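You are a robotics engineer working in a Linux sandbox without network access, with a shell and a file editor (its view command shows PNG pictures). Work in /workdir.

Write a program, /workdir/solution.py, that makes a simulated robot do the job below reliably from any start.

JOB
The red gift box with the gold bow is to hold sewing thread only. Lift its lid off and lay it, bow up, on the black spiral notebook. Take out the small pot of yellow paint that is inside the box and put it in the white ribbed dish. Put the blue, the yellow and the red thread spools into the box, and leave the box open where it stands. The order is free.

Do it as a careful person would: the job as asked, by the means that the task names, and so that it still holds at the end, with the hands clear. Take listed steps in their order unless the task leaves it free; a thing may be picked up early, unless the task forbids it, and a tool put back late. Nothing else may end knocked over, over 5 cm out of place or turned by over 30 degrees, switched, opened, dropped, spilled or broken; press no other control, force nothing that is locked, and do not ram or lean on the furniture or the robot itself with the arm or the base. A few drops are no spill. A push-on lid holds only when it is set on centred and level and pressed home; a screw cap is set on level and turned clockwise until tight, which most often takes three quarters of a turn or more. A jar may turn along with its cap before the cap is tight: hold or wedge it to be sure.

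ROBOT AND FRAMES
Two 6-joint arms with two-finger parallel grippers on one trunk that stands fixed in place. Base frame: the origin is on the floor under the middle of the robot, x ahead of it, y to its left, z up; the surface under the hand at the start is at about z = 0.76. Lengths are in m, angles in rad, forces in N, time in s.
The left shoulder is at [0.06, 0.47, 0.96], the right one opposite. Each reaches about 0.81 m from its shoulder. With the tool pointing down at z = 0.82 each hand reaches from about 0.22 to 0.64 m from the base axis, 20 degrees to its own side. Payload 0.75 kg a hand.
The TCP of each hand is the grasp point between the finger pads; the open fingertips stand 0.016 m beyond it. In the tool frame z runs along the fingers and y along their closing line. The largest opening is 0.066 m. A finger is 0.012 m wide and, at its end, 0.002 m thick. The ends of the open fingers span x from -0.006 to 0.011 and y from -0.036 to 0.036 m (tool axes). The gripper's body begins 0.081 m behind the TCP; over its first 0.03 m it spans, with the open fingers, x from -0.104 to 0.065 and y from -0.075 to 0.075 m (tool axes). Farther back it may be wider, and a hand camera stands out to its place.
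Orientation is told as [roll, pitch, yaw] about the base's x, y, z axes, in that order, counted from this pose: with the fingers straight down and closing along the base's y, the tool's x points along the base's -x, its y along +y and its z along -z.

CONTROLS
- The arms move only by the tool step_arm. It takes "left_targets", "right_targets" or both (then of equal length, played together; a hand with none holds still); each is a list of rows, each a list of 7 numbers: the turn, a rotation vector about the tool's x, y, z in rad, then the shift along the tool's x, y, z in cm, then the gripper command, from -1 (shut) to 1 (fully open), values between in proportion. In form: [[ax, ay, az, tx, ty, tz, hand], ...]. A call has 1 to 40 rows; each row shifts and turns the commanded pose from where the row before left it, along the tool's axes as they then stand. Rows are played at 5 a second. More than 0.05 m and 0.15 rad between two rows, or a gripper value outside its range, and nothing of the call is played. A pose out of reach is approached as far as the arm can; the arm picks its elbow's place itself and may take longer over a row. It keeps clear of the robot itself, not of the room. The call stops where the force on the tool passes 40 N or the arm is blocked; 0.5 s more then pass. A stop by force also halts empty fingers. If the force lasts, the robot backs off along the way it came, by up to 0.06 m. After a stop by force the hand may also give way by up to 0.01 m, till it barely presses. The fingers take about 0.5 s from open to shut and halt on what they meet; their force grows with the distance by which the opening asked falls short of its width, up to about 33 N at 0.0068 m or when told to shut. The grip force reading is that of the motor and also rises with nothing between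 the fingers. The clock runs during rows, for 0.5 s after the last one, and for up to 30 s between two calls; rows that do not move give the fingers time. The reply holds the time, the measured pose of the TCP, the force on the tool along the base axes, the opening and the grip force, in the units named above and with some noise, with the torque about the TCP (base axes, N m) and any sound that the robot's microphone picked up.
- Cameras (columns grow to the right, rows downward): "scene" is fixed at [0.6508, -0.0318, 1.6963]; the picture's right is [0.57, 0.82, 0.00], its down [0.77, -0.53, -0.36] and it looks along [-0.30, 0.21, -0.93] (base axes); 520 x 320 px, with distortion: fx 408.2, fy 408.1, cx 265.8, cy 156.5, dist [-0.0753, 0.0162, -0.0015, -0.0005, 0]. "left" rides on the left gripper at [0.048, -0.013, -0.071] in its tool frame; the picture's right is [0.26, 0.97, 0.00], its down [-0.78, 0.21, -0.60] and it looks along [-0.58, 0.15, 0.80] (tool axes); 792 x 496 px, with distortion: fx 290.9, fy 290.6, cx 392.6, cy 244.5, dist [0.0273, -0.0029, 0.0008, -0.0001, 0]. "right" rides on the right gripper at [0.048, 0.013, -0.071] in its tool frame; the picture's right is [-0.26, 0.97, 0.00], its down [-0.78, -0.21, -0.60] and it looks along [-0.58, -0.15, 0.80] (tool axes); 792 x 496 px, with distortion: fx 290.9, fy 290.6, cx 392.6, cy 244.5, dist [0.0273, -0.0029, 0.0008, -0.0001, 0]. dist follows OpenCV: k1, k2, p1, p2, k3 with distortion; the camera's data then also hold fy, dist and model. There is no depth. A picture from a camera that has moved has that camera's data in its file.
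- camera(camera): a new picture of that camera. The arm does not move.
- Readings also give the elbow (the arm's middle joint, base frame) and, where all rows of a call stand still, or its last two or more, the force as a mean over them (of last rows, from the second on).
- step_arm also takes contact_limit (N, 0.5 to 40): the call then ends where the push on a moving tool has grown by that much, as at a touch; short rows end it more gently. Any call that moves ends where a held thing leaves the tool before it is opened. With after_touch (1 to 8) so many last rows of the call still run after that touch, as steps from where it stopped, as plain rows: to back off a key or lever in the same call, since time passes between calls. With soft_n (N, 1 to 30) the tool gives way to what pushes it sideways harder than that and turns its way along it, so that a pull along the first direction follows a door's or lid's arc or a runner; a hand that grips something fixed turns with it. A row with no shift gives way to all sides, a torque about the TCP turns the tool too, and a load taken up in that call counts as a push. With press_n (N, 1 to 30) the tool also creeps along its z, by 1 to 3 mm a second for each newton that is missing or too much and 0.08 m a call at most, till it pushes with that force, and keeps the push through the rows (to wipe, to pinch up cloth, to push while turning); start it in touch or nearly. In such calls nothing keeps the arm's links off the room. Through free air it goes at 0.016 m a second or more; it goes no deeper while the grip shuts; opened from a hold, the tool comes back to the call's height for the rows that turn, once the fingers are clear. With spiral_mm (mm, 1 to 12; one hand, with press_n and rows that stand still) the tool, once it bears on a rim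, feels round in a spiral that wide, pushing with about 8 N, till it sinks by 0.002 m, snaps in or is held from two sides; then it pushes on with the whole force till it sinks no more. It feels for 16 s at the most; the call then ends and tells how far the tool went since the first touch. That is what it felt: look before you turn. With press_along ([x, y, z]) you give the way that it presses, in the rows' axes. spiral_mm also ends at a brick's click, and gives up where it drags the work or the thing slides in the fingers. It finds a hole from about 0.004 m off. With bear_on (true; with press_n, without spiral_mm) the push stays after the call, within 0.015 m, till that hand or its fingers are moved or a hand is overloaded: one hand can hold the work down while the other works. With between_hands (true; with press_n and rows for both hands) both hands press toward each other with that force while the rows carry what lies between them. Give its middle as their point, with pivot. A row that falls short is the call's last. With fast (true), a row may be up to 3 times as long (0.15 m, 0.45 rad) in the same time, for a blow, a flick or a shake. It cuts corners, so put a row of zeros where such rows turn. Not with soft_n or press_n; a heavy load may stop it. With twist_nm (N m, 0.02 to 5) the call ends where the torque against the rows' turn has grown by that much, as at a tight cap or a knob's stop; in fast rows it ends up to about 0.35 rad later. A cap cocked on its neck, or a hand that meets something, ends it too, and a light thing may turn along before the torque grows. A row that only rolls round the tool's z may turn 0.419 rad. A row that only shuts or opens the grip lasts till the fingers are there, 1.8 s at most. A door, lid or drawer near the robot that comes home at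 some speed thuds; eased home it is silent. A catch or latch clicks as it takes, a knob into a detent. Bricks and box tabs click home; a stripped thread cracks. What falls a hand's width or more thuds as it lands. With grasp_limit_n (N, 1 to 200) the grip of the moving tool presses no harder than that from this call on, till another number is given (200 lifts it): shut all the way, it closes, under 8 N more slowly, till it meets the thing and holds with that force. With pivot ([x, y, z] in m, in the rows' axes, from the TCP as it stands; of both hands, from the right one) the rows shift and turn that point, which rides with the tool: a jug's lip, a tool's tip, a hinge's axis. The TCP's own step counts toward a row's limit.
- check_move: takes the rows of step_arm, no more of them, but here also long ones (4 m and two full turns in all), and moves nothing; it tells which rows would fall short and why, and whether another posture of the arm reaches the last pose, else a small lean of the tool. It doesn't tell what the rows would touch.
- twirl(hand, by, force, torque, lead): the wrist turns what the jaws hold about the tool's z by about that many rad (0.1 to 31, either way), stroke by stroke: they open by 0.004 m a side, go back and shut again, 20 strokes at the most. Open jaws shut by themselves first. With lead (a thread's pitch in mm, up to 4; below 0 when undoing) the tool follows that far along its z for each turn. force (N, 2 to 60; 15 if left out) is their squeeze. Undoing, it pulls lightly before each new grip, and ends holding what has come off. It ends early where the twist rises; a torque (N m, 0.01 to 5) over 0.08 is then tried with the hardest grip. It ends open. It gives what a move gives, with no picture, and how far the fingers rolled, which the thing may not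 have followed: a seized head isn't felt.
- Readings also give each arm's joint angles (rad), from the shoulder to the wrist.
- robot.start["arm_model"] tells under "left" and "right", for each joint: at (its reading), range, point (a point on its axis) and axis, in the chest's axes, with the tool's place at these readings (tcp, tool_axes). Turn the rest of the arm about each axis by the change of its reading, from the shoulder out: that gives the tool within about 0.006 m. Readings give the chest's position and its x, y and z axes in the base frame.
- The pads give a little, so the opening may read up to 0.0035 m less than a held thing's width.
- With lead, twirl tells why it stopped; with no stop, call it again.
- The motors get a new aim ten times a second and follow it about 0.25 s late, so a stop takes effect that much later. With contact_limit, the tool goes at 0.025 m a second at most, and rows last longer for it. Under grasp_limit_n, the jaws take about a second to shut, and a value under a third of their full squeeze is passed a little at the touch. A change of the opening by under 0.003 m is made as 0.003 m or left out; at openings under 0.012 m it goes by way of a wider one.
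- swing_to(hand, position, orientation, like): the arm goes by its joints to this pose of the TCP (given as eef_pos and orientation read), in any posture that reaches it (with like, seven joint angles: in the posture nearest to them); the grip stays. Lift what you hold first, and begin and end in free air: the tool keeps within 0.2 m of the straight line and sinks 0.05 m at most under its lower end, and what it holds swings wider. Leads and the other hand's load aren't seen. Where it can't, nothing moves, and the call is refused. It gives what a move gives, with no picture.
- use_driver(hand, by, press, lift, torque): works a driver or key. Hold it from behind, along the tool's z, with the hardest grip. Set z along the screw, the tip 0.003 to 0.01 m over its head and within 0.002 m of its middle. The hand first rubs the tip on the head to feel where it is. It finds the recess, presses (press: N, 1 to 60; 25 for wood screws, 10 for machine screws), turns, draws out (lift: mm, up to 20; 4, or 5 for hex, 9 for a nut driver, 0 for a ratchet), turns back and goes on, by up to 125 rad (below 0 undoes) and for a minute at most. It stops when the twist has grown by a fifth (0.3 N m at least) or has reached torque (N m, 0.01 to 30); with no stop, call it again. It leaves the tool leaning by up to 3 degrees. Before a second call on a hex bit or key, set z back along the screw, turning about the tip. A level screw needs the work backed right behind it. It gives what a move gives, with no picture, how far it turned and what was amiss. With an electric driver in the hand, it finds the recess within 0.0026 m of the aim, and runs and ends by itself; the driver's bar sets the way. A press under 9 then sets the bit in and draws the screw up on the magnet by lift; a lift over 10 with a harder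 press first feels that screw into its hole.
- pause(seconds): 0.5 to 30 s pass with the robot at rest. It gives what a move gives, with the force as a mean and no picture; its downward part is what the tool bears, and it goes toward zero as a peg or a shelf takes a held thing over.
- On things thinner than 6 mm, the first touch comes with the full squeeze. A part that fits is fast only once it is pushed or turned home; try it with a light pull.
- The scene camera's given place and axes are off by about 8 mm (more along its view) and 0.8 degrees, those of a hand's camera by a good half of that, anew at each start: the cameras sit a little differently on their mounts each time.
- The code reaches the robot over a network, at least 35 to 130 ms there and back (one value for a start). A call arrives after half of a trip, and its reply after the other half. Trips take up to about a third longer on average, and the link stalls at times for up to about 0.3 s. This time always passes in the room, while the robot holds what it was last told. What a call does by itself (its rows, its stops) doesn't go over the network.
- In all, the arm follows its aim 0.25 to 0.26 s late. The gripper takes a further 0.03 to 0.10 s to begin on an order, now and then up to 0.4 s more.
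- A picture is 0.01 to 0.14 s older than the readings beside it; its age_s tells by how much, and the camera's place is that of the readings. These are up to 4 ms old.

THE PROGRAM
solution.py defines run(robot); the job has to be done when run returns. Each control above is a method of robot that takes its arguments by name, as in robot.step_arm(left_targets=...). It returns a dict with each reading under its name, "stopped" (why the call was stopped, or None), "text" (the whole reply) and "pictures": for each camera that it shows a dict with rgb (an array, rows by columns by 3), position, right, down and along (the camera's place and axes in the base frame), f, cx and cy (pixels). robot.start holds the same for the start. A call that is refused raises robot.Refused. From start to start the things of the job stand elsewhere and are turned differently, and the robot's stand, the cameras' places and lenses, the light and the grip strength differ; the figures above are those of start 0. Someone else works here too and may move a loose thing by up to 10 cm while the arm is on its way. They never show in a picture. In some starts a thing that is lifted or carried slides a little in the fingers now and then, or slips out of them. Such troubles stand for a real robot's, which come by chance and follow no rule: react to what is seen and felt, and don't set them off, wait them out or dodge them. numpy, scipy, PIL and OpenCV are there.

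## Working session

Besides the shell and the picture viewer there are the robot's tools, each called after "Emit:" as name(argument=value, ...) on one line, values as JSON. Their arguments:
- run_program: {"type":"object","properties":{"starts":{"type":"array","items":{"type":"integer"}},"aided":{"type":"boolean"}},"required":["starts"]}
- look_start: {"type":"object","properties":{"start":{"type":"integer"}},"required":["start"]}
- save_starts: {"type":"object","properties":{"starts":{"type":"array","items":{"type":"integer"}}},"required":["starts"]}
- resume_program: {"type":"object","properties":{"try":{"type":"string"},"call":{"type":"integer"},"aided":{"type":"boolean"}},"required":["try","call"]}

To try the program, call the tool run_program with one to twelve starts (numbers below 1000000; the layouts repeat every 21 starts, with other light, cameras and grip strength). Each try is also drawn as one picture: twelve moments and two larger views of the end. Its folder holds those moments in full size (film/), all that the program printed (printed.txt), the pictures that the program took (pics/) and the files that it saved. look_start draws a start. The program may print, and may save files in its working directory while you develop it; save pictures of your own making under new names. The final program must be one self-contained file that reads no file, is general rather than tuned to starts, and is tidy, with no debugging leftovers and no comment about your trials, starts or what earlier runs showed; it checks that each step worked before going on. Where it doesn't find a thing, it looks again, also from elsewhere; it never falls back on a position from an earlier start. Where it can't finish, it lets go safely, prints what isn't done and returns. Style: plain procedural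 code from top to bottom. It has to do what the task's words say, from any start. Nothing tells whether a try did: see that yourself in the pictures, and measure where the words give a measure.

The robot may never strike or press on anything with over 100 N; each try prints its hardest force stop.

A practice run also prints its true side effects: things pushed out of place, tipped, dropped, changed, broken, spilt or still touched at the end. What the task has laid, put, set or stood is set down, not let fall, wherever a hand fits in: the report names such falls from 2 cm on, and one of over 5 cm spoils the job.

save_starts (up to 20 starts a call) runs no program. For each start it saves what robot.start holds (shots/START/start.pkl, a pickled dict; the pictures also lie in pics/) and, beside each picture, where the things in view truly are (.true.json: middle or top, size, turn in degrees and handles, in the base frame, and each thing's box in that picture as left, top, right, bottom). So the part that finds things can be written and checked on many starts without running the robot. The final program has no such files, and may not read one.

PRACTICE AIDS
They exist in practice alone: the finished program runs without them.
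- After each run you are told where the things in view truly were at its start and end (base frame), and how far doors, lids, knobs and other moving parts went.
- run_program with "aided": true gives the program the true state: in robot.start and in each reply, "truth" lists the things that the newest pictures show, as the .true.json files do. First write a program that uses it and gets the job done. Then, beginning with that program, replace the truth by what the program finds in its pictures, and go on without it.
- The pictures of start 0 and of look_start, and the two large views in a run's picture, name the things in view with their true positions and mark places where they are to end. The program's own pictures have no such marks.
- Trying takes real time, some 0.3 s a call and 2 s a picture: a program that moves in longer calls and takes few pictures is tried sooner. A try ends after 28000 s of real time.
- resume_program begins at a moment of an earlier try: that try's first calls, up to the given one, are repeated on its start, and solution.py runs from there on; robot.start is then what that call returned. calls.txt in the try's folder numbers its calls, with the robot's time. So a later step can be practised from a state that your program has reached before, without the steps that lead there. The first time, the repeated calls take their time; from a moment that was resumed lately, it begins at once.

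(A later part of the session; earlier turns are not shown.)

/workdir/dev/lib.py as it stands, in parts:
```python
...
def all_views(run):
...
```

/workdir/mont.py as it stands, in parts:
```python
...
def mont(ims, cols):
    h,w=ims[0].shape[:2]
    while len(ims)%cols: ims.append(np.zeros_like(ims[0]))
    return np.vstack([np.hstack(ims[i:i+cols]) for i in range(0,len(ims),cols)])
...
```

View /workdir/view/a.png

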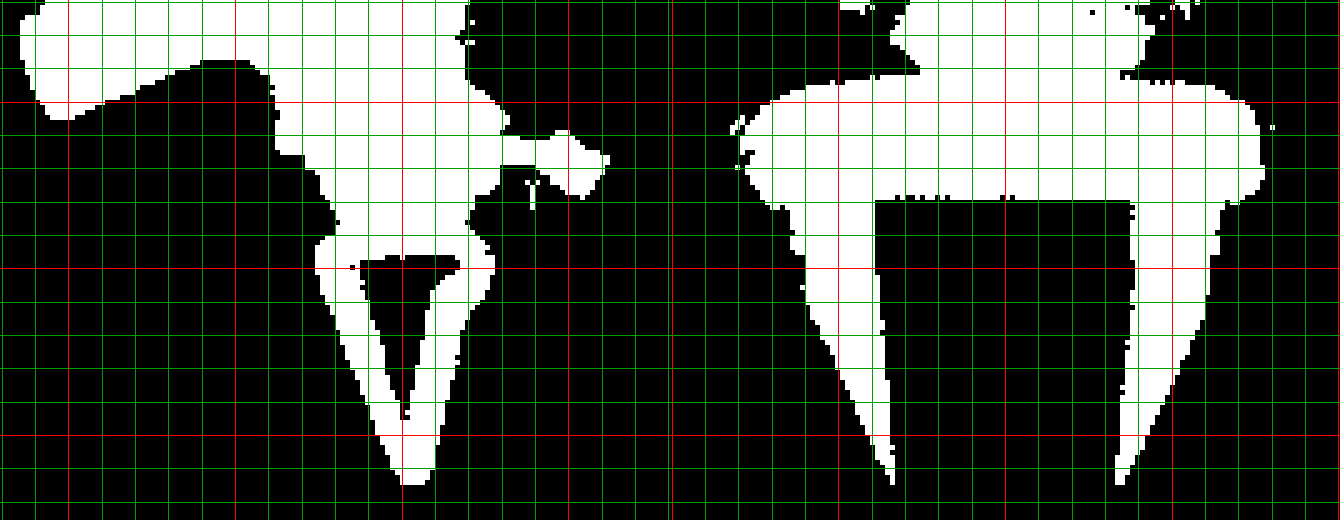

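```bash
cd /workdir && ls && ls src dev runs && cat src/*.py
```

```text
dev
mont.py
pics
runs
shots
solution.py
src
start0
tr.py
view
dev:
007_start19_left.pkl
007_start19_right.pkl
007_start2_left.pkl
007_start2_right.pkl
007_start6_left.pkl
007_start6_right.pkl
ba.py
ba2.py
ba3.py
ba4.py
base.py
bbfit.py
cam.py
carve.py
exp_survey.py
fing.py
fric.py
lib.py
sfm.py
turntable.pkl
wrap.py

runs:
003_start0
004_start0
005_start0
006_start0
007_start19
007_start2
007_start6
008_start2

src:
10_head.py
20_arm.py
30_cal.py
"""Open the red gift box, move its paint pot to the dish and put the three thread spools into it.

Both arms first calibrate themselves from their own pictures. Things are then found by laying
their known outlines over the hand cameras' pictures. Every move of a thing is planned against a
model of the hand, looked at from close up, and checked afterwards.

Lengths are in m and angles in rad. A pose is a 4 x 4 matrix in the base frame.
"""
import itertools
from types import SimpleNamespace

import cv2
import numpy as np
from scipy.optimize import least_squares
from scipy.spatial.transform import Rotation

UP = np.array([0.0, 0.0, 1.0])
DOWN = np.diag([-1.0, 1.0, -1.0])
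TABLE = 0.76
WIDEST = 0.066
WRIST_BEHIND_TCP = 0.2
WRIST_REACH = 0.592
JOINTS = [0, 1, 3, 4, 5, 6]
FRICTION = np.radians([0.1, 1.0, 0.45, 0.2, 0.3, 0.15])

# How far off an arm may be: its six joints, its base's tilt and place, its camera's axes and place.
ERROR_SPREAD = np.r_[np.radians([1.2, 0.5, 0.5, 3.0, 2.0, 4.0, 0.25, 0.25]), [0.004] * 3,
                     np.radians([0.4] * 3), [0.004] * 3]


class Trouble(Exception):
    """A step did not go as planned."""


# ---------------------------------------------------------------- geometry

def turn(vector):
    return cv2.Rodrigues(np.asarray(vector, float))[0]


def turn_between(start, end):
    return Rotation.from_matrix(end[:3, :3] @ start[:3, :3].T).as_rotvec()


def frame(rotation=np.eye(3), position=(0.0, 0.0, 0.0)):
    pose = np.eye(4)
    pose[:3, :3], pose[:3, 3] = rotation, position
    return pose


def shifted(pose, by):
    return frame(pose[:3, :3], pose[:3, 3] + by)


def apply(poses, points):
    return points @ np.swapaxes(poses[..., :3, :3], -1, -2) + poses[..., None, :3, 3]


def unit(vectors):
    return vectors / (np.linalg.norm(vectors, axis=-1, keepdims=True) + 1e-12)


def wrap(angle):
    return (angle + np.pi) % (2 * np.pi) - np.pi


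def hand_pose(position, yaw, tilt=0.0):
    """The fingers close along a level line and point down, tilted toward the heading yaw."""
    return frame(turn(yaw * UP) @ turn([0.0, -tilt, 0.0]) @ DOWN, position)


# ---------------------------------------------------------------- arms

def make_arm(start, name):
    model = start["arm_model"][name]
    chest = np.array(start["chest position"])
    points = np.array(model["point"])[JOINTS] + chest
    axes = Rotation.from_matrix(np.array(model["tool_axes"]).T).as_matrix()
    return SimpleNamespace(
        name=name, side=1 if name == "left" else -1, shoulder=points[1], points=points,
        axes=unit(np.array(model["axis"])[JOINTS]), at=np.array(model["at"])[JOINTS],
        home=frame(axes, model["tcp"] + chest), error=np.zeros(len(ERROR_SPREAD)),
        slack=np.zeros(6), grip=1.0, balance=np.ones(3))


def kinematics(arm, joints, error=np.zeros(len(ERROR_SPREAD))):
    """The tool's pose and its Jacobian at these joint readings."""
    tilt = turn([error[6], error[7], 0.0])
    link = frame(tilt, arm.shoulder - tilt @ arm.shoulder + error[8:11])
    axes, points = [], []
    for axis, point, angle in zip(arm.axes, arm.points, joints - arm.at + error[:6]):
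        axes.append(link[:3, :3] @ axis)
        points.append(link[:3, :3] @ point + link[:3, 3])
        rotation = turn(axis * angle)
        link = link @ frame(rotation, point - rotation @ point)
    tool = link @ arm.home
    return tool, np.vstack([np.cross(axes, tool[:3, 3] - points).T, np.transpose(axes)])


def joints_for(arm, pose, joints, error=np.zeros(len(ERROR_SPREAD))):
    for _ in range(6):
        tool, jacobian = kinematics(arm, joints, error)
        miss = np.r_[pose[:3, 3] - tool[:3, 3], turn_between(tool, pose)]
        step = np.linalg.solve(jacobian.T @ jacobian + 1e-5 * np.eye(6), jacobian.T @ miss)
        joints = joints + np.clip(step, -0.2, 0.2)
    return joints


def take_readings(cell, reply):
    for arm in cell.arms:
        rotation = Rotation.from_euler("xyz", reply[arm.name + "_orientation"]).as_matrix() @ DOWN
        read = frame(rotation, reply[arm.name + "_eef_pos"])
        arm.joints = joints_for(arm, read, np.array(reply[arm.name + "_joint angles"])[JOINTS])
        arm.width = reply[arm.name + "_width"]


def tool_pose(arm):
    return kinematics(arm, arm.joints, arm.error)[0]


def lean_and_yaw(arm, pose):
    """An orientation as a lean off the vertical and a yaw that the wrist reaches without unwinding."""
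    across = np.cross(-UP, pose[:3, 2])
    lean = unit(across) * np.arctan2(np.linalg.norm(across), -pose[2, 2])
    level = turn(-lean) @ pose[:3, :3] @ DOWN
    dx, dy, _ = pose[:3, 3] - WRIST_BEHIND_TCP * pose[:3, 2] - arm.shoulder
    bearing = np.arctan2(dy, dx)
    return lean, bearing + wrap(np.arctan2(level[1, 0], level[0, 0]) - bearing)


def poses_between(arm, start, end, step):
    (lean0, yaw0), (lean1, yaw1) = lean_and_yaw(arm, start), lean_and_yaw(arm, end)
    way = end[:3, 3] - start[:3, 3]
    count = int(max(np.linalg.norm(way) / step, (np.linalg.norm(lean1 - lean0) + abs(yaw1 - yaw0)) / 0.1)) + 1
    return [frame(turn(lean0 + t * (lean1 - lean0)) @ turn((yaw0 + t * (yaw1 - yaw0)) * UP) @ DOWN,
                  start[:3, 3] + t * way) for t in np.arange(1, count + 1) / count]


def play(cell, arm, rows):
    for first in range(0, len(rows), 40):
        reply = cell.robot.step_arm(**{arm.name + "_targets": rows[first:first + 40]})
        take_readings(cell, reply)
        if reply["stopped"]:
            raise Trouble(f"the {arm.name} arm stopped: {reply['stopped']}")


def still_rows(arm, count):
    return [[0.0] * 6 + [arm.grip]] * count


def move(cell, arm, end, step=0.025, rest=1):
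    """Go straight to a true pose. A joint that reverses gets its friction's dead band added."""
    joints, rows = arm.joints, []
    aim = kinematics(arm, joints + arm.slack)[0]
    for pose in poses_between(arm, tool_pose(arm), end, step):
        before, joints = joints, joints_for(arm, pose, joints, arm.error)
        arm.slack = np.clip(arm.slack + 4 * (joints - before), -FRICTION, FRICTION)
        last, aim = aim, kinematics(arm, joints + arm.slack)[0]
        change = np.linalg.inv(last) @ aim
        rotation, shift = Rotation.from_matrix(change[:3, :3]).as_rotvec(), change[:3, 3]
        parts = int(max(np.linalg.norm(rotation) / 0.145, np.linalg.norm(shift) / 0.048)) + 1
        rows += [[*(rotation / parts).tolist(), *(100 * shift / parts).tolist(), arm.grip]] * parts
    play(cell, arm, rows + still_rows(arm, rest))


def miss(arm, pose):
    return np.linalg.norm(tool_pose(arm)[:3, 3] - pose[:3, 3])


def settle(cell, arm, pose, tolerance=0.001):
    for _ in range(4):
        if miss(arm, pose) < tolerance:
            return
        move(cell, arm, pose)


def set_opening(cell, arm, width):
    arm.grip = float(np.clip(2 * width / WIDEST - 1, -1, 1))
    play(cell, arm, still_rows(arm, 3))


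# ---------------------------------------------------------------- pictures and calibration

def take_view(cell, arm):
    """A picture of the arm's camera, freed of lens distortion."""
    picture = cell.robot.camera(camera=arm.name)["pictures"][arm.name]
    lens = np.array([[picture["f"], 0, picture["cx"]], [0, picture.get("fy", picture["f"]), picture["cy"]], [0, 0, 1]])
    axes = Rotation.from_matrix(np.transpose([picture["right"], picture["down"], picture["along"]])).as_matrix()
    rgb = cv2.undistort(np.ascontiguousarray(picture["rgb"]), lens, np.array(picture.get("dist", [0] * 5), float))
    mount = np.linalg.inv(kinematics(arm, arm.joints)[0]) @ frame(axes, picture["position"])
    return SimpleNamespace(arm=arm, rgb=rgb, lens=lens, joints=arm.joints, width=arm.width, mount=mount)


def camera_pose(view, error):
    mount = frame(turn(error[11:14]) @ view.mount[:3, :3], view.mount[:3, 3] + error[14:17])
    return kinematics(view.arm, view.joints, error)[0] @ mount


def features(view):
    grey = cv2.cvtColor(view.rgb, cv2.COLOR_RGB2GRAY)
    grey = np.clip(grey * (160 / max(np.percentile(grey, 80), 1)), 0, 255).astype(np.uint8)
    fingers = cv2.morphologyEx((grey < 45).astype(np.uint8), cv2.MORPH_OPEN, np.ones((15, 15), np.uint8))
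    free = 1 - cv2.dilate(fingers, np.ones((9, 9), np.uint8))
    spots, codes = cv2.SIFT_create(1500, contrastThreshold=0.015).detectAndCompute(grey, free)
    if len(spots) < 2:
        return np.zeros((0, 3)), np.zeros((0, 128))
    rays = np.array([[*spot.pt, 1.0] for spot in spots]) @ np.linalg.inv(view.lens).T
    return rays, np.sqrt(codes / codes.sum(1, keepdims=True))


def shared_rays(first, second):
    """The rays of the features that two pictures share."""
    if min(len(first[0]), len(second[0])) < 15:
        return np.zeros((0, 2, 3))
    apart = np.sqrt(np.maximum(2 - 2 * first[1] @ second[1].T, 0))
    nearest, two = apart.argmin(1), np.partition(apart, 1, axis=1)
    sure = (two[:, 0] < 0.8 * two[:, 1]) & (apart.argmin(0)[nearest] == np.arange(len(nearest)))
    pairs = np.stack([first[0][sure], second[0][nearest[sure]]], axis=1)
    if len(pairs) < 15:
        return pairs[:0]
    good = cv2.findEssentialMat(pairs[:, 0, :2].copy(), pairs[:, 1, :2].copy(), np.eye(3),
                                cv2.USAC_MAGSAC, 0.999, 0.004)[1]
    return pairs[good[:, 0] > 0] if good is not None and good.sum() >= 12 else pairs[:0]


def calibrate(cell, views):
    """Find the arms' errors with which the rays of shared features meet; tell how many then do."""
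    found = [features(view) for view in views]
    links, rays = [], []
    for i, j in itertools.combinations(range(len(views)), 2):
        pairs = cell.random.permutation(shared_rays(found[i], found[j]))[:80]
        links += [(i, j)] * len(pairs)
        rays += list(pairs)
    if not links:
        return 0
    links, rays = np.array(links), np.array(rays)

    def errors(scaled):
        return dict(zip((arm.name for arm in cell.arms), scaled.reshape(2, -1) * ERROR_SPREAD))

    def pixels_off(scaled):
        cameras = np.array([camera_pose(view, errors(scaled)[view.arm.name]) for view in views])[links]
        ways = np.einsum("nkij,nkj->nki", cameras[:, :, :3, :3], rays)
        normals = np.cross(ways[:, ::-1], (cameras[:, 0, :3, 3] - cameras[:, 1, :3, 3])[:, None])
        slopes = np.einsum("nkji,nkj->nki", cameras[:, :, :3, :2], normals)
        return views[0].lens[0, 0] * np.sum(ways[:, 0] * normals[:, 0], 1) / np.linalg.norm(slopes, axis=(1, 2))

    def residuals(scaled, soft):
        off = pixels_off(scaled)
        return np.r_[np.sign(off) * np.sqrt(np.log1p((off / soft) ** 2)), scaled]

    scaled = np.zeros(2 * len(ERROR_SPREAD))
    for soft in (12.0, 4.0, 1.5, 0.6):
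        scaled = least_squares(residuals, scaled, args=(soft,), max_nfev=10).x
    for arm in cell.arms:
        arm.error = errors(scaled)[arm.name]
    met = links[np.abs(pixels_off(scaled)) < 1.0]
    owners = np.array([view.arm.side for view in views])[met].sum(1)
    return min(np.sum(owners == kind) for kind in (-2, 0, 2))
```

```bash
cd /workdir && cat dev/exp_survey.py dev/wrap.py dev/lib.py mont.py tr.py; cat shots/0/pics/*scene.true.json | head -c 5000
```

```text
SURVEY = [((0.24, 0.14, 1.03), 0, 0), ((0.30, 0.00, 1.02), -25, 0), ((0.40, 0.10, 1.00), 25, 0), ((0.46, 0.14, 0.98), 55, 12),
          ((0.40, 0.16, 0.96), 5, 28), ((0.42, 0.32, 0.96), 65, 15), ((0.36, 0.30, 1.02), -10, -10)]

def survey_pose(arm, position, yaw, tilt):
    return hand_pose(np.multiply(position, [1, arm.side, 1]), -arm.side * np.radians(yaw), np.radians(tilt))

def run(robot):
    cell = SimpleNamespace(robot=robot, arms=[make_arm(robot.start, n) for n in ('left', 'right')], random=np.random.default_rng(0))
    take_readings(cell, robot.start)
    left, right = cell.arms
    views = []
    move(cell, left, survey_pose(left, (0.26, 0.40, 1.03), 0, 0))
    for arm in (right, left):
        for s in SURVEY:
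            move(cell, arm, survey_pose(arm, *s), step=0.04, rest=4)
            views.append(take_view(cell, arm))
        move(cell, arm, survey_pose(arm, (0.26, 0.40, 1.03), 0, 0), step=0.04)
    print(calibrate(cell, views))
    for a in cell.arms: print(np.round(a.error / ERROR_SPREAD, 1))
    if TURNTABLE:
        move(cell, left, hand_pose((0.30, 0.2, 1.0), 0))
        move(cell, right, hand_pose((0.33,-0.15,1.04), np.pi/2, 0.6))
        move(cell, right, hand_pose((0.30,-0.03,0.93), np.pi/2, 1.15))
        for z in (0.89, 0.96):
          for yaw in list(range(-180, 91, 22))[::1 if z < 0.9 else -2]:
            move(cell, left, hand_pose((0.30,0.15,z), np.radians(yaw)), rest=4)
            take_view(cell, right)


# ================= development wrapper =================
import pickle as _pickle, time as _time, traceback as _tb
_LOG = []
def _keep(name, args, r):
    d = {k: v for k, v in r.items() if k != 'pictures'}
    d['pictures'] = {c: {k: v for k, v in p.items() if k != 'rgb'} for c, p in (r.get('pictures') or {}).items()}
    _LOG.append((name, args, d))
class _Robot:
    def __init__(s, r):
        s.r = r; s.start = r.start; s.Refused = r.Refused; _keep('start', {}, r.start)
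    def __getattr__(s, name):
        def f(**kw):
            r = getattr(s.r, name)(**kw); _keep(name, kw, r); return r
        return f
_run = run
_print = print
_LINES = []
def print(*a, **k):
    _LINES.append(f'[{len(_LOG)-1}] ' + ' '.join(map(str, a)))
def run(robot):
    try:
        _run(_Robot(robot))
    except BaseException:
        _LINES.append(_tb.format_exc()); _print(_tb.format_exc()[-600:]); raise
    finally:
        _pickle.dump(_LOG, open('log.pkl', 'wb'))
        open('notes.txt', 'w').write('\n'.join(_LINES) + '\n')
        _print('\n'.join(l for l in _LINES if ' . ' not in l)[-500:])
import sys, glob, os, pickle, re
sys.path.insert(0,'/workdir')
from mont import mont
for _f in sorted(glob.glob('/workdir/src/*.py')): exec(compile(open(_f).read(), _f, 'exec'))
np.set_printoptions(suppress=True, linewidth=200, precision=4)
def load_log(run):
    L=pickle.load(open(f'/workdir/runs/{run}/log.pkl','rb'))
    files=sorted(glob.glob(f'/workdir/runs/{run}/pics/*.png'),key=lambda f:int(os.path.basename(f).split('_')[0]))
    files=[f for f in files if not os.path.basename(f).startswith('000_')]
    k=0
    for name,args,d in L:
        if name=='camera':
            for c,p in d['pictures'].items():
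                assert files[k].endswith(c+'.png'); p['file']=files[k]; k+=1
    return L
class End(BaseException): pass
class Replay:
    class Refused(Exception): pass
    def __init__(s,L): s.L=L; s.i=0; s.start=L[0][2]
    def __getattr__(s,name):
        def f(**kw):
            s.i+=1
            if s.i>=len(s.L) or s.L[s.i][0]!=name: raise End(f'diverged at {s.i}: wanted {name}')
            d=s.L[s.i][2]
            for p in d['pictures'].values(): p['rgb']=cv2.imread(p['file'])[:,:,::-1]
            return d
        return f
def all_views(run):
    L=load_log(run); robot=Replay(L)
    cell=SimpleNamespace(robot=robot, arms=[make_arm(robot.start, n) for n in ('left', 'right')], random=np.random.default_rng(0))
    take_readings(cell,robot.start); V=[]
    for i,(name,args,d) in enumerate(L):
        if name=='camera':
            robot.i=i-1; v=take_view(cell,cell.arms[args['camera']=='right']); v.call=i; v.truth=d.get('truth'); v.all_joints=[a.joints for a in cell.arms]; V.append(v)
        elif 'left_eef_pos' in d: take_readings(cell,d)
    return cell,V,L
def pix(v,T,X):
    Y=apply(np.linalg.inv(T),X); return (Y@v.lens.T)[...,:2]/Y[...,2:]
import sys, pickle, numpy as np, cv2
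def mont(ims, cols):
    h,w=ims[0].shape[:2]
    while len(ims)%cols: ims.append(np.zeros_like(ims[0]))
    return np.vstack([np.hstack(ims[i:i+cols]) for i in range(0,len(ims),cols)])
if __name__=='__main__':
    for k,rng in enumerate([range(0,12),range(12,24)]):
        ims=[]
        for s in rng:
            d=pickle.load(open(f'shots/{s}/start.pkl','rb'))
            im=np.ascontiguousarray(d['pictures']['scene']['rgb'][:,:,::-1]).copy()
            cv2.putText(im,str(s),(5,20),0,0.7,(0,255,255),2)
            ims.append(im)
        cv2.imwrite(f'view/scene{k}.png',mont(ims,3))
import json,pickle,sys
def truth(s):
    out=[];seen=set()
    for c in ['scene','left','right']:
        for t in json.load(open(f'shots/{s}/pics/000_{c}.true.json'))['things']:
            key=(t['name'],tuple(t.get('centre',t.get('top',[]))))
            if key not in seen: seen.add(key); out.append(t)
    return out
if __name__=='__main__':
  for s in range(23):
    d=pickle.load(open(f'shots/{s}/start.pkl','rb'))
    print('==',s,d['left_eef_pos'],d['right_eef_pos'],d['pictures']['scene']['position'], d['chest position'])
    o=[]
    for t in truth(s):
        if t['name'] in('box lid','sketchbook','bead dish','thread spool') and 'centre' in t:
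            print('   ',t['name'],t['centre'],t['size'],t['yaw'],t['tilt'])
        elif 'centre' in t: o.append((t['name'],t['centre'][:2]))
    print('      ',o)
{"time_s": 0.0, "things": [{"name": "box lid", "centre": [0.5, 0.1, 0.857], "size": [0.139, 0.139, 0.052], "yaw": -90.0, "tilt": 0, "foot_top_z": [0.831, 0.883], "box": [233, 169, 324, 260]}, {"name": "sketchbook", "centre": [0.5, 0.29, 0.766], "size": [0.155, 0.21, 0.013], "yaw": -90.0, "tilt": 0, "foot_top_z": [0.76, 0.773], "box": [290, 127, 393, 229]}, {"name": "bead dish", "top": [0.55, -0.04, 0.768], "size": [0.058, 0.058], "yaw": -90.0}, {"name": "thread spool", "centre": [0.403, -0.119, 0.781], "size": [0.028, 0.028, 0.043], "yaw": 126.0, "tilt": 0, "foot_top_z": [0.76, 0.803], "box": [165, 234, 181, 250]}, {"name": "thread spool", "centre": [0.412, -0.024, 0.781], "size": [0.028, 0.028, 0.043], "yaw": 156.0, "tilt": 0, "foot_top_z": [0.76, 0.803], "box": [203, 212, 218, 229]}, {"name": "thread spool", "centre": [0.381, 0.127, 0.781], "size": [0.028, 0.028, 0.043], "yaw": -35.0, "tilt": 0, "foot_top_z": [0.76, 0.803], "box": [251, 165, 263, 181]}, {"name": "spare gift box", "centre": [0.5, 0.1, 0.808], "size": [0.131, 0.131, 0.097], "yaw": -90.0, "tilt": 0, "foot_top_z": [0.76, 0.857], "box": [238, 216, 318, 262]}, {"name": "moss bag", "centre": [0.339, -0.25, 0.77], "corners": [[0.392, -0.296, 0.761], [0.393, -0.207, 0.767], [0.286, -0.21, 0.769], [0.29, -0.295, 0.769]], "top_z": 0.784, "box": [81, 222, 148, 295]}, {"name": "bead dish", "centre": [0.55, -0.04, 0.783], "size": [0.09, 0.088, 0.046], "yaw": -90.0, "tilt": 0, "foot_top_z": [0.76, 0.806], "box": [217, 253, 260, 297]}, {"name": "silicone finger cap", "centre": [0.548, 0.408, 0.767], "size": [0.037, 0.021, 0.018], "yaw": 161.0, "tilt": 10, "foot_top_z":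 [0.755, 0.779], "box": [386, 156, 399, 173]}, {"name": "display base", "centre": [0.55, -0.135, 0.766], "size": [0.102, 0.102, 0.012], "yaw": -90.0, "tilt": 0, "foot_top_z": [0.76, 0.772], "box": [180, 278, 228, 326]}, {"name": "silicone finger cap", "centre": [0.6, 0.423, 0.767], "size": [0.037, 0.021, 0.018], "yaw": -137.0, "tilt": 10, "foot_top_z": [0.755, 0.779], "box": [402, 173, 420, 183]}]}
```

View /workdir/start0/pics/000_scene.png

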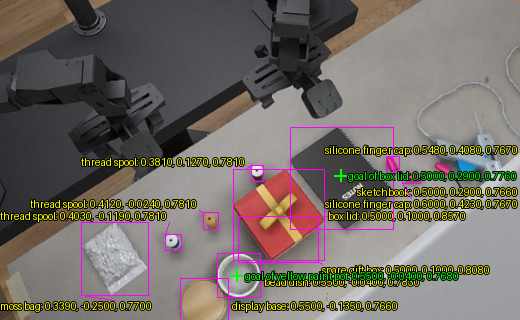

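```bash
cd /workdir && cat > dev/show.py <<'E'
import sys; sys.path.insert(0,'/workdir/dev')
from lib import *
cell,V,L=all_views(sys.argv[1])
idx=eval(sys.argv[2]) if len(sys.argv)>2 else range(len(V))
sc=float(sys.argv[3]) if len(sys.argv)>3 else 0.5
ims=[]
for i in idx:
    im=cv2.resize(V[i].rgb[:,:,::-1],None,fx=sc,fy=sc,interpolation=cv2.INTER_AREA).copy()
    cv2.putText(im,f'{i} c{V[i].call} {V[i].arm.name[0]}',(4,16),0,0.5,(0,255,255),1); ims.append(im)
cv2.imwrite('/workdir/view/s.png',mont(ims,max(1,int(1600/(792*sc)))))
E
python dev/show.py 008_start2 "range(14)" 0.5; python tr.py | head -150 | cut -c1-260
```

```text
== 0 [0.3629, 0.2074, 1.0429] [0.2835, -0.0608, 1.0422] [ 0.6508 -0.0318  1.6963] [-0.0, -0.0001, 0.9597]
    box lid [0.5, 0.1, 0.857] [0.139, 0.139, 0.052] -90.0 0
    sketchbook [0.5, 0.29, 0.766] [0.155, 0.21, 0.013] -90.0 0
    thread spool [0.403, -0.119, 0.781] [0.028, 0.028, 0.043] 126.0 0
    thread spool [0.412, -0.024, 0.781] [0.028, 0.028, 0.043] 156.0 0
    thread spool [0.381, 0.127, 0.781] [0.028, 0.028, 0.043] -35.0 0
    bead dish [0.55, -0.04, 0.783] [0.09, 0.088, 0.046] -90.0 0
       [('spare gift box', [0.5, 0.1]), ('moss bag', [0.339, -0.25]), ('silicone finger cap', [0.548, 0.408]), ('display base', [0.55, -0.135]), ('silicone finger cap', [0.6, 0.423])]
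== 1 [0.4131, 0.2651, 1.0425] [0.2803, -0.0754, 1.0732] [0.5258 0.0326 2.1419] [0.0, -0.0001, 0.9598]
    box lid [0.55, 0.15, 0.857] [0.139, 0.139, 0.052] -90.0 0
    sketchbook [0.421, 0.377, 0.766] [0.155, 0.21, 0.013] -113.0 0
    thread spool [0.45, -0.084, 0.781] [0.028, 0.028, 0.043] 9.0 0
    thread spool [0.504, -0.118, 0.781] [0.028, 0.028, 0.043] 70.0 0
    thread spool [0.321, -0.045, 0.781] [0.028, 0.028, 0.043] -13.0 0
    bead dish [0.6, 0.01, 0.783] [0.09, 0.088, 0.046] -90.0 0
       [('spare gift box', [0.55, 0.15]), ('moss bag', [0.389, -0.2]), ('silicone finger cap', [0.598, 0.457]), ('silicone finger cap', [0.65, 0.473]), ('display base', [0.6, -0.085])]
== 2 [0.3206, 0.1507, 1.0429] [0.2758, -0.0899, 1.063] [ 0.44   -0.1782  2.0945] [-0.0002, -0.0, 0.96]
    box lid [0.5, 0.1, 0.857] [0.139, 0.139, 0.052] -90.0 0
    sketchbook [0.364, 0.314, 0.766] [0.155, 0.21, 0.013] -10.0 0
    thread spool [0.456, -0.065, 0.781] [0.028, 0.028, 0.043] -104.0 0
    thread spool [0.427, -0.12, 0.781] [0.028, 0.028, 0.043] 80.0 0
    thread spool [0.387, -0.059, 0.781] [0.028, 0.028, 0.043] 44.0 0
    bead dish [0.55, -0.04, 0.783] [0.09, 0.088, 0.046] -90.0 0
       [('spare gift box', [0.5, 0.1]), ('moss bag', [0.339, -0.25]), ('display base', [0.55, -0.135]), ('silicone finger cap', [0.548, 0.407])]
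== 3 [0.3436, 0.2391, 1.0717] [0.3307, -0.1261, 1.0427] [0.5499 0.4195 2.1284] [0.0, -0.0001, 0.9601]
    box lid [0.55, 0.1, 0.857] [0.139, 0.139, 0.052] -90.0 0
    sketchbook [0.451, 0.364, 0.766] [0.155, 0.21, 0.013] -167.0 0
    thread spool [0.505, -0.007, 0.781] [0.028, 0.028, 0.043] -119.0 0
    thread spool [0.479, -0.118, 0.781] [0.028, 0.028, 0.043] 120.0 0
    thread spool [0.394, 0.062, 0.781] [0.028, 0.028, 0.043] 89.0 0
    bead dish [0.6, -0.04, 0.783] [0.09, 0.088, 0.046] -90.0 0
       [('moss bag', [0.389, -0.25]), ('spare gift box', [0.55, 0.1]), ('display base', [0.6, -0.135]), ('silicone finger cap', [0.598, 0.408])]
== 4 [0.3161, 0.1603, 1.0437] [0.3369, -0.1092, 1.0424] [0.3507 0.3729 2.0855] [0.0001, -0.0, 0.9601]
    box lid [0.5, 0.1, 0.857] [0.139, 0.139, 0.052] -90.0 0
    sketchbook [0.381, 0.264, 0.766] [0.155, 0.21, 0.013] -90.0 0
    thread spool [0.372, 0.055, 0.781] [0.028, 0.028, 0.043] -142.0 0
    thread spool [0.363, -0.151, 0.781] [0.028, 0.028, 0.043] 92.0 0
    thread spool [0.342, -0.008, 0.781] [0.028, 0.028, 0.043] 91.0 0
    bead dish [0.55, -0.04, 0.783] [0.09, 0.088, 0.046] -90.0 0
       [('moss bag', [0.339, -0.25]), ('spare gift box', [0.5, 0.1]), ('display base', [0.55, -0.135]), ('silicone finger cap', [0.548, 0.407])]
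== 5 [0.2645, 0.1198, 1.1039] [0.3441, -0.0839, 1.0414] [0.3547 0.3313 1.7625] [-0.0, -0.0001, 0.9599]
    box lid [0.5, 0.1, 0.857] [0.139, 0.139, 0.052] -90.0 0
    sketchbook [0.365, 0.274, 0.766] [0.155, 0.21, 0.013] 90.0 0
    thread spool [0.424, -0.069, 0.781] [0.028, 0.028, 0.043] 79.0 0
    thread spool [0.328, -0.124, 0.781] [0.028, 0.028, 0.043] 29.0 0
    thread spool [0.294, 0.044, 0.781] [0.028, 0.028, 0.043] 129.0 0
    bead dish [0.55, -0.04, 0.783] [0.09, 0.088, 0.046] -90.0 0
       [('moss bag', [0.339, -0.25]), ('display base', [0.55, -0.135]), ('spare gift box', [0.5, 0.1])]
== 6 [0.3465, 0.2344, 1.0436] [0.2854, -0.0485, 1.0422] [ 0.7185 -0.0285  2.0493] [0.0, 0.0001, 0.9601]
    box lid [0.5, 0.15, 0.857] [0.139, 0.139, 0.052] -90.0 0
    sketchbook [0.435, 0.326, 0.766] [0.155, 0.21, 0.013] -96.0 0
    thread spool [0.349, -0.001, 0.781] [0.028, 0.028, 0.043] 18.0 0
    thread spool [0.408, -0.003, 0.781] [0.028, 0.028, 0.043] 84.0 0
    thread spool [0.394, 0.078, 0.781] [0.028, 0.028, 0.043] 20.0 0
    bead dish [0.55, 0.01, 0.783] [0.09, 0.088, 0.046] -90.0 0
       [('spare gift box', [0.5, 0.15]), ('moss bag', [0.339, -0.2]), ('display base', [0.55, -0.085]), ('silicone finger cap', [0.548, 0.458]), ('silicone finger cap', [0.6, 0.473])]
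== 7 [0.3058, 0.1796, 1.0914] [0.2842, -0.0562, 1.0419] [0.4853 0.2972 2.0919] [-0.0001, -0.0001, 0.9602]
    box lid [0.5, 0.15, 0.857] [0.139, 0.139, 0.052] -90.0 0
    sketchbook [0.5, 0.34, 0.766] [0.155, 0.21, 0.013] -90.0 0
    thread spool [0.326, 0.048, 0.781] [0.028, 0.028, 0.043] -7.0 0
    thread spool [0.34, -0.093, 0.781] [0.028, 0.028, 0.043] 137.0 0
    thread spool [0.449, -0.064, 0.781] [0.028, 0.028, 0.043] 178.0 0
    bead dish [0.55, 0.01, 0.783] [0.09, 0.088, 0.046] -90.0 0
       [('moss bag', [0.339, -0.2]), ('spare gift box', [0.5, 0.15]), ('display base', [0.55, -0.085])]
== 8 [0.2674, 0.1137, 1.0957] [0.2801, -0.0765, 1.0658] [0.4625 0.2856 1.7346] [0.0, -0.0, 0.9598]
    box lid [0.5, 0.1, 0.857] [0.139, 0.139, 0.052] -90.0 0
    sketchbook [0.508, 0.271, 0.766] [0.155, 0.21, 0.013] 89.0 0
    thread spool [0.383, -0.052, 0.781] [0.028, 0.028, 0.043] -65.0 0
    thread spool [0.483, -0.214, 0.781] [0.028, 0.028, 0.043] 178.0 0
    thread spool [0.403, 0.039, 0.781] [0.028, 0.028, 0.043] -103.0 0
    bead dish [0.528, -0.025, 0.783] [0.09, 0.088, 0.046] 90.0 0
       [('moss bag', [0.339, -0.25]), ('spare gift box', [0.5, 0.1]), ('display base', [0.55, -0.135])]
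== 9 [0.3244, 0.1413, 1.0427] [0.3277, -0.134, 1.043] [0.4353 0.039  1.7848] [-0.0003, -0.0, 0.96]
    box lid [0.5, 0.1, 0.857] [0.139, 0.139, 0.052] -90.0 0
    sketchbook [0.375, 0.326, 0.766] [0.155, 0.21, 0.013] 106.0 0
    thread spool [0.405, -0.158, 0.781] [0.028, 0.028, 0.043] 149.0 0
    thread spool [0.309, -0.082, 0.781] [0.028, 0.028, 0.043] -148.0 0
    thread spool [0.467, -0.109, 0.781] [0.028, 0.028, 0.043] 141.0 0
    bead dish [0.55, -0.04, 0.783] [0.09, 0.088, 0.046] -90.0 0
       [('moss bag', [0.339, -0.25]), ('spare gift box', [0.5, 0.1]), ('display base', [0.55, -0.135]), ('silicone finger cap', [0.548, 0.408])]
== 10 [0.3449, 0.2368, 1.0673] [0.2788, -0.0811, 1.1032] [ 0.2974 -0.0409  1.7471] [0.0, 0.0001, 0.9603]
    box lid [0.5, 0.1, 0.857] [0.139, 0.139, 0.052] -90.0 0
    sketchbook [0.5, 0.29, 0.766] [0.155, 0.21, 0.013] -90.0 0
    thread spool [0.342, -0.03, 0.781] [0.028, 0.028, 0.043] 169.0 0
    thread spool [0.428, -0.156, 0.781] [0.028, 0.028, 0.043] -81.0 0
    thread spool [0.359, 0.042, 0.781] [0.028, 0.028, 0.043] 172.0 0
    bead dish [0.55, -0.04, 0.783] [0.09, 0.088, 0.046] -90.0 0
       [('spare gift box', [0.5, 0.1]), ('moss bag', [0.339, -0.25]), ('silicone finger cap', [0.548, 0.407]), ('display base', [0.55, -0.135]), ('silicone finger cap', [0.6, 0.423])]
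== 11 [0.3202, 0.1512, 1.0433] [0.3451, -0.0786, 1.0421] [0.386  0.1011 1.8285] [0.0001, 0.0002, 0.9601]
    box lid [0.5, 0.1, 0.857] [0.139, 0.139, 0.052] -90.0 0
    sketchbook [0.393, 0.323, 0.766] [0.155, 0.21, 0.013] -102.0 0
    thread spool [0.333, 0.007, 0.781] [0.028, 0.028, 0.043] 55.0 0
    thread spool [0.374, -0.092, 0.781] [0.028, 0.028, 0.043] -115.0 0
    thread spool [0.25, -0.035, 0.781] [0.028, 0.028, 0.043] 32.0 0
    bead dish [0.55, -0.04, 0.783] [0.09, 0.088, 0.046] -90.0 0
       [('spare gift box', [0.5, 0.1]), ('moss bag', [0.339, -0.25]), ('display base', [0.55, -0.135]), ('silicone finger cap', [0.548, 0.408])]
== 12 [0.3245, 0.1422, 1.0431] [0.28, -0.0753, 1.0811] [ 0.494  -0.1338  1.7716] [0.0002, -0.0001, 0.96]
    box lid [0.5, 0.1, 0.857] [0.139, 0.139, 0.052] -90.0 0
    sketchbook [0.547, 0.283, 0.766] [0.155, 0.21, 0.013] -86.0 0
    thread spool [0.435, -0.017, 0.781] [0.028, 0.028, 0.043] -34.0 0
    thread spool [0.516, -0.24, 0.781] [0.028, 0.028, 0.043] 17.0 0
    thread spool [0.376, 0.057, 0.781] [0.028, 0.028, 0.043] 67.0 0
    bead dish [0.55, -0.04, 0.783] [0.09, 0.088, 0.046] -90.0 0
       [('spare gift box', [0.5, 0.1]), ('moss bag', [0.339, -0.25]), ('display base', [0.55, -0.135]), ('silicone finger cap', [0.548, 0.407])]
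== 13 [0.3279, 0.1339, 1.0426] [0.2686, -0.1094, 1.0731] [ 0.294  -0.1948  1.7715] [-0.0, 0.0, 0.96]
    box lid [0.5, 0.1, 0.857] [0.139, 0.139, 0.052] -90.0 0
    sketchbook [0.453, 0.265, 0.766] [0.155, 0.21, 0.013] -95.0 0
    thread spool [0.349, -0.136, 0.781] [0.028, 0.028, 0.043] -161.0 0
    thread spool [0.485, -0.226, 0.781] [0.028, 0.028, 0.043] -137.0 0
    thread spool [0.301, 0.089, 0.781] [0.028, 0.028, 0.043] 179.0 0
    bead dish [0.55, -0.04, 0.783] [0.09, 0.088, 0.046] -90.0 0
       [('spare gift box', [0.5, 0.1]), ('moss bag', [0.339, -0.25]), ('display base', [0.55, -0.135])]
== 14 [0.3139, 0.1655, 1.0911] [0.33, -0.1283, 1.0431] [ 0.72   -0.0134  2.0587] [-0.0, 0.0, 0.9598]
    box lid [0.5, 0.1, 0.857] [0.139, 0.139, 0.052] -90.0 0
    sketchbook [0.5, 0.29, 0.766] [0.155, 0.21, 0.013] -90.0 0
    thread spool [0.358, -0.129, 0.781] [0.028, 0.028, 0.043] 71.0 0
    thread spool [0.436, -0.166, 0.781] [0.028, 0.028, 0.043] -121.0 0
    thread spool [0.289, 0.0, 0.781] [0.028, 0.028, 0.043] -96.0 0
    bead dish [0.55, -0.04, 0.783] [0.09, 0.088, 0.046] -90.0 0
       [('moss bag', [0.339, -0.25]), ('display base', [0.55, -0.135]), ('spare gift box', [0.5, 0.1])]
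== 15 [0.2594, 0.1297, 1.0956] [0.2719, -0.1017, 1.0818] [0.468  0.302  1.7957] [0.0001, -0.0003, 0.9601]
    box lid [0.5, 0.1, 0.857] [0.139, 0.139, 0.052] -90.0 0
    sketchbook [0.384, 0.35, 0.766] [0.155, 0.21, 0.013] 153.0 0
    thread spool [0.325, -0.05, 0.781] [0.028, 0.028, 0.043] -141.0 0
    thread spool [0.398, -0.112, 0.781] [0.028, 0.028, 0.043] 77.0 0
    thread spool [0.348, 0.027, 0.781] [0.028, 0.028, 0.043] 75.0 0
    bead dish [0.55, -0.04, 0.783] [0.09, 0.088, 0.046] -90.0 0
       [('moss bag', [0.339, -0.25]), ('spare gift box', [0.5, 0.1]), ('display base', [0.55, -0.135])]
== 16 [0.3179, 0.1563, 1.0437] [0.3341, -0.1161, 1.0423] [0.4732 0.3226 1.7623] [-0.0001, -0.0, 0.96]
    box lid [0.5, 0.1, 0.857] [0.139, 0.139, 0.052] -90.0 0
    sketchbook [0.437, 0.276, 0.766] [0.155, 0.21, 0.013] -98.0 0
    thread spool [0.325, -0.062, 0.781] [0.028, 0.028, 0.043] 20.0 0
    thread spool [0.414, -0.036, 0.781] [0.028, 0.028, 0.043] 23.0 0
    thread spool [0.308, -0.012, 0.781] [0.028, 0.028, 0.043] 94.0 0
    bead dish [0.55, -0.04, 0.783] [0.09, 0.088, 0.046] -90.0 0
       [('moss bag', [0.339, -0.25]), ('spare gift box', [0.5, 0.1]), ('display base', [0.55, -0.135])]
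== 17 [0.4212, 0.2998, 1.0433] [0.345, -0.081, 1.0411] [ 0.4886 -0.0224  2.1239] [0.0, -0.0, 0.96]
    box lid [0.5, 0.1, 0.857] [0.139, 0.139, 0.052] -90.0 0
    sketchbook [0.44, 0.277, 0.766] [0.155, 0.21, 0.013] -79.0 0
    thread spool [0.326, 0.018, 0.781] [0.028, 0.028, 0.043] -120.0 0
    thread spool [0.44, -0.039, 0.781] [0.028, 0.028, 0.043] 48.0 0
    thread spool [0.329, 0.078, 0.781] [0.028, 0.028, 0.043] 86.0 0
    bead dish [0.631, 0.066, 0.783] [0.09, 0.088, 0.046] 103.0 0
       [('silicone finger cap', [0.548, 0.407]), ('moss bag', [0.339, -0.25]), ('spare gift box', [0.5, 0.1]), ('silicone finger cap', [0.6, 0.423]), ('display base', [0.55, -0.135]), ('silicone finger cap', [0.63, 0.501]), ('yarn end', [0.712, 0.44]), ('glue 
== 18 [0.3272, 0.1357, 1.0433] [0.2805, -0.0731, 1.0676] [0.3191 0.1549 1.7807] [0.0, 0.0001, 0.96]
    box lid [0.5, 0.1, 0.857] [0.139, 0.139, 0.052] -90.0 0
    sketchbook [0.5, 0.29, 0.766] [0.155, 0.21, 0.013] -90.0 0
    thread spool [0.467, -0.019, 0.781] [0.028, 0.028, 0.043] 23.0 0
    thread spool [0.344, -0.072, 0.781] [0.028, 0.028, 0.043] -114.0 0
    thread spool [0.359, -0.134, 0.781] [0.028, 0.028, 0.043] -16.0 0
```

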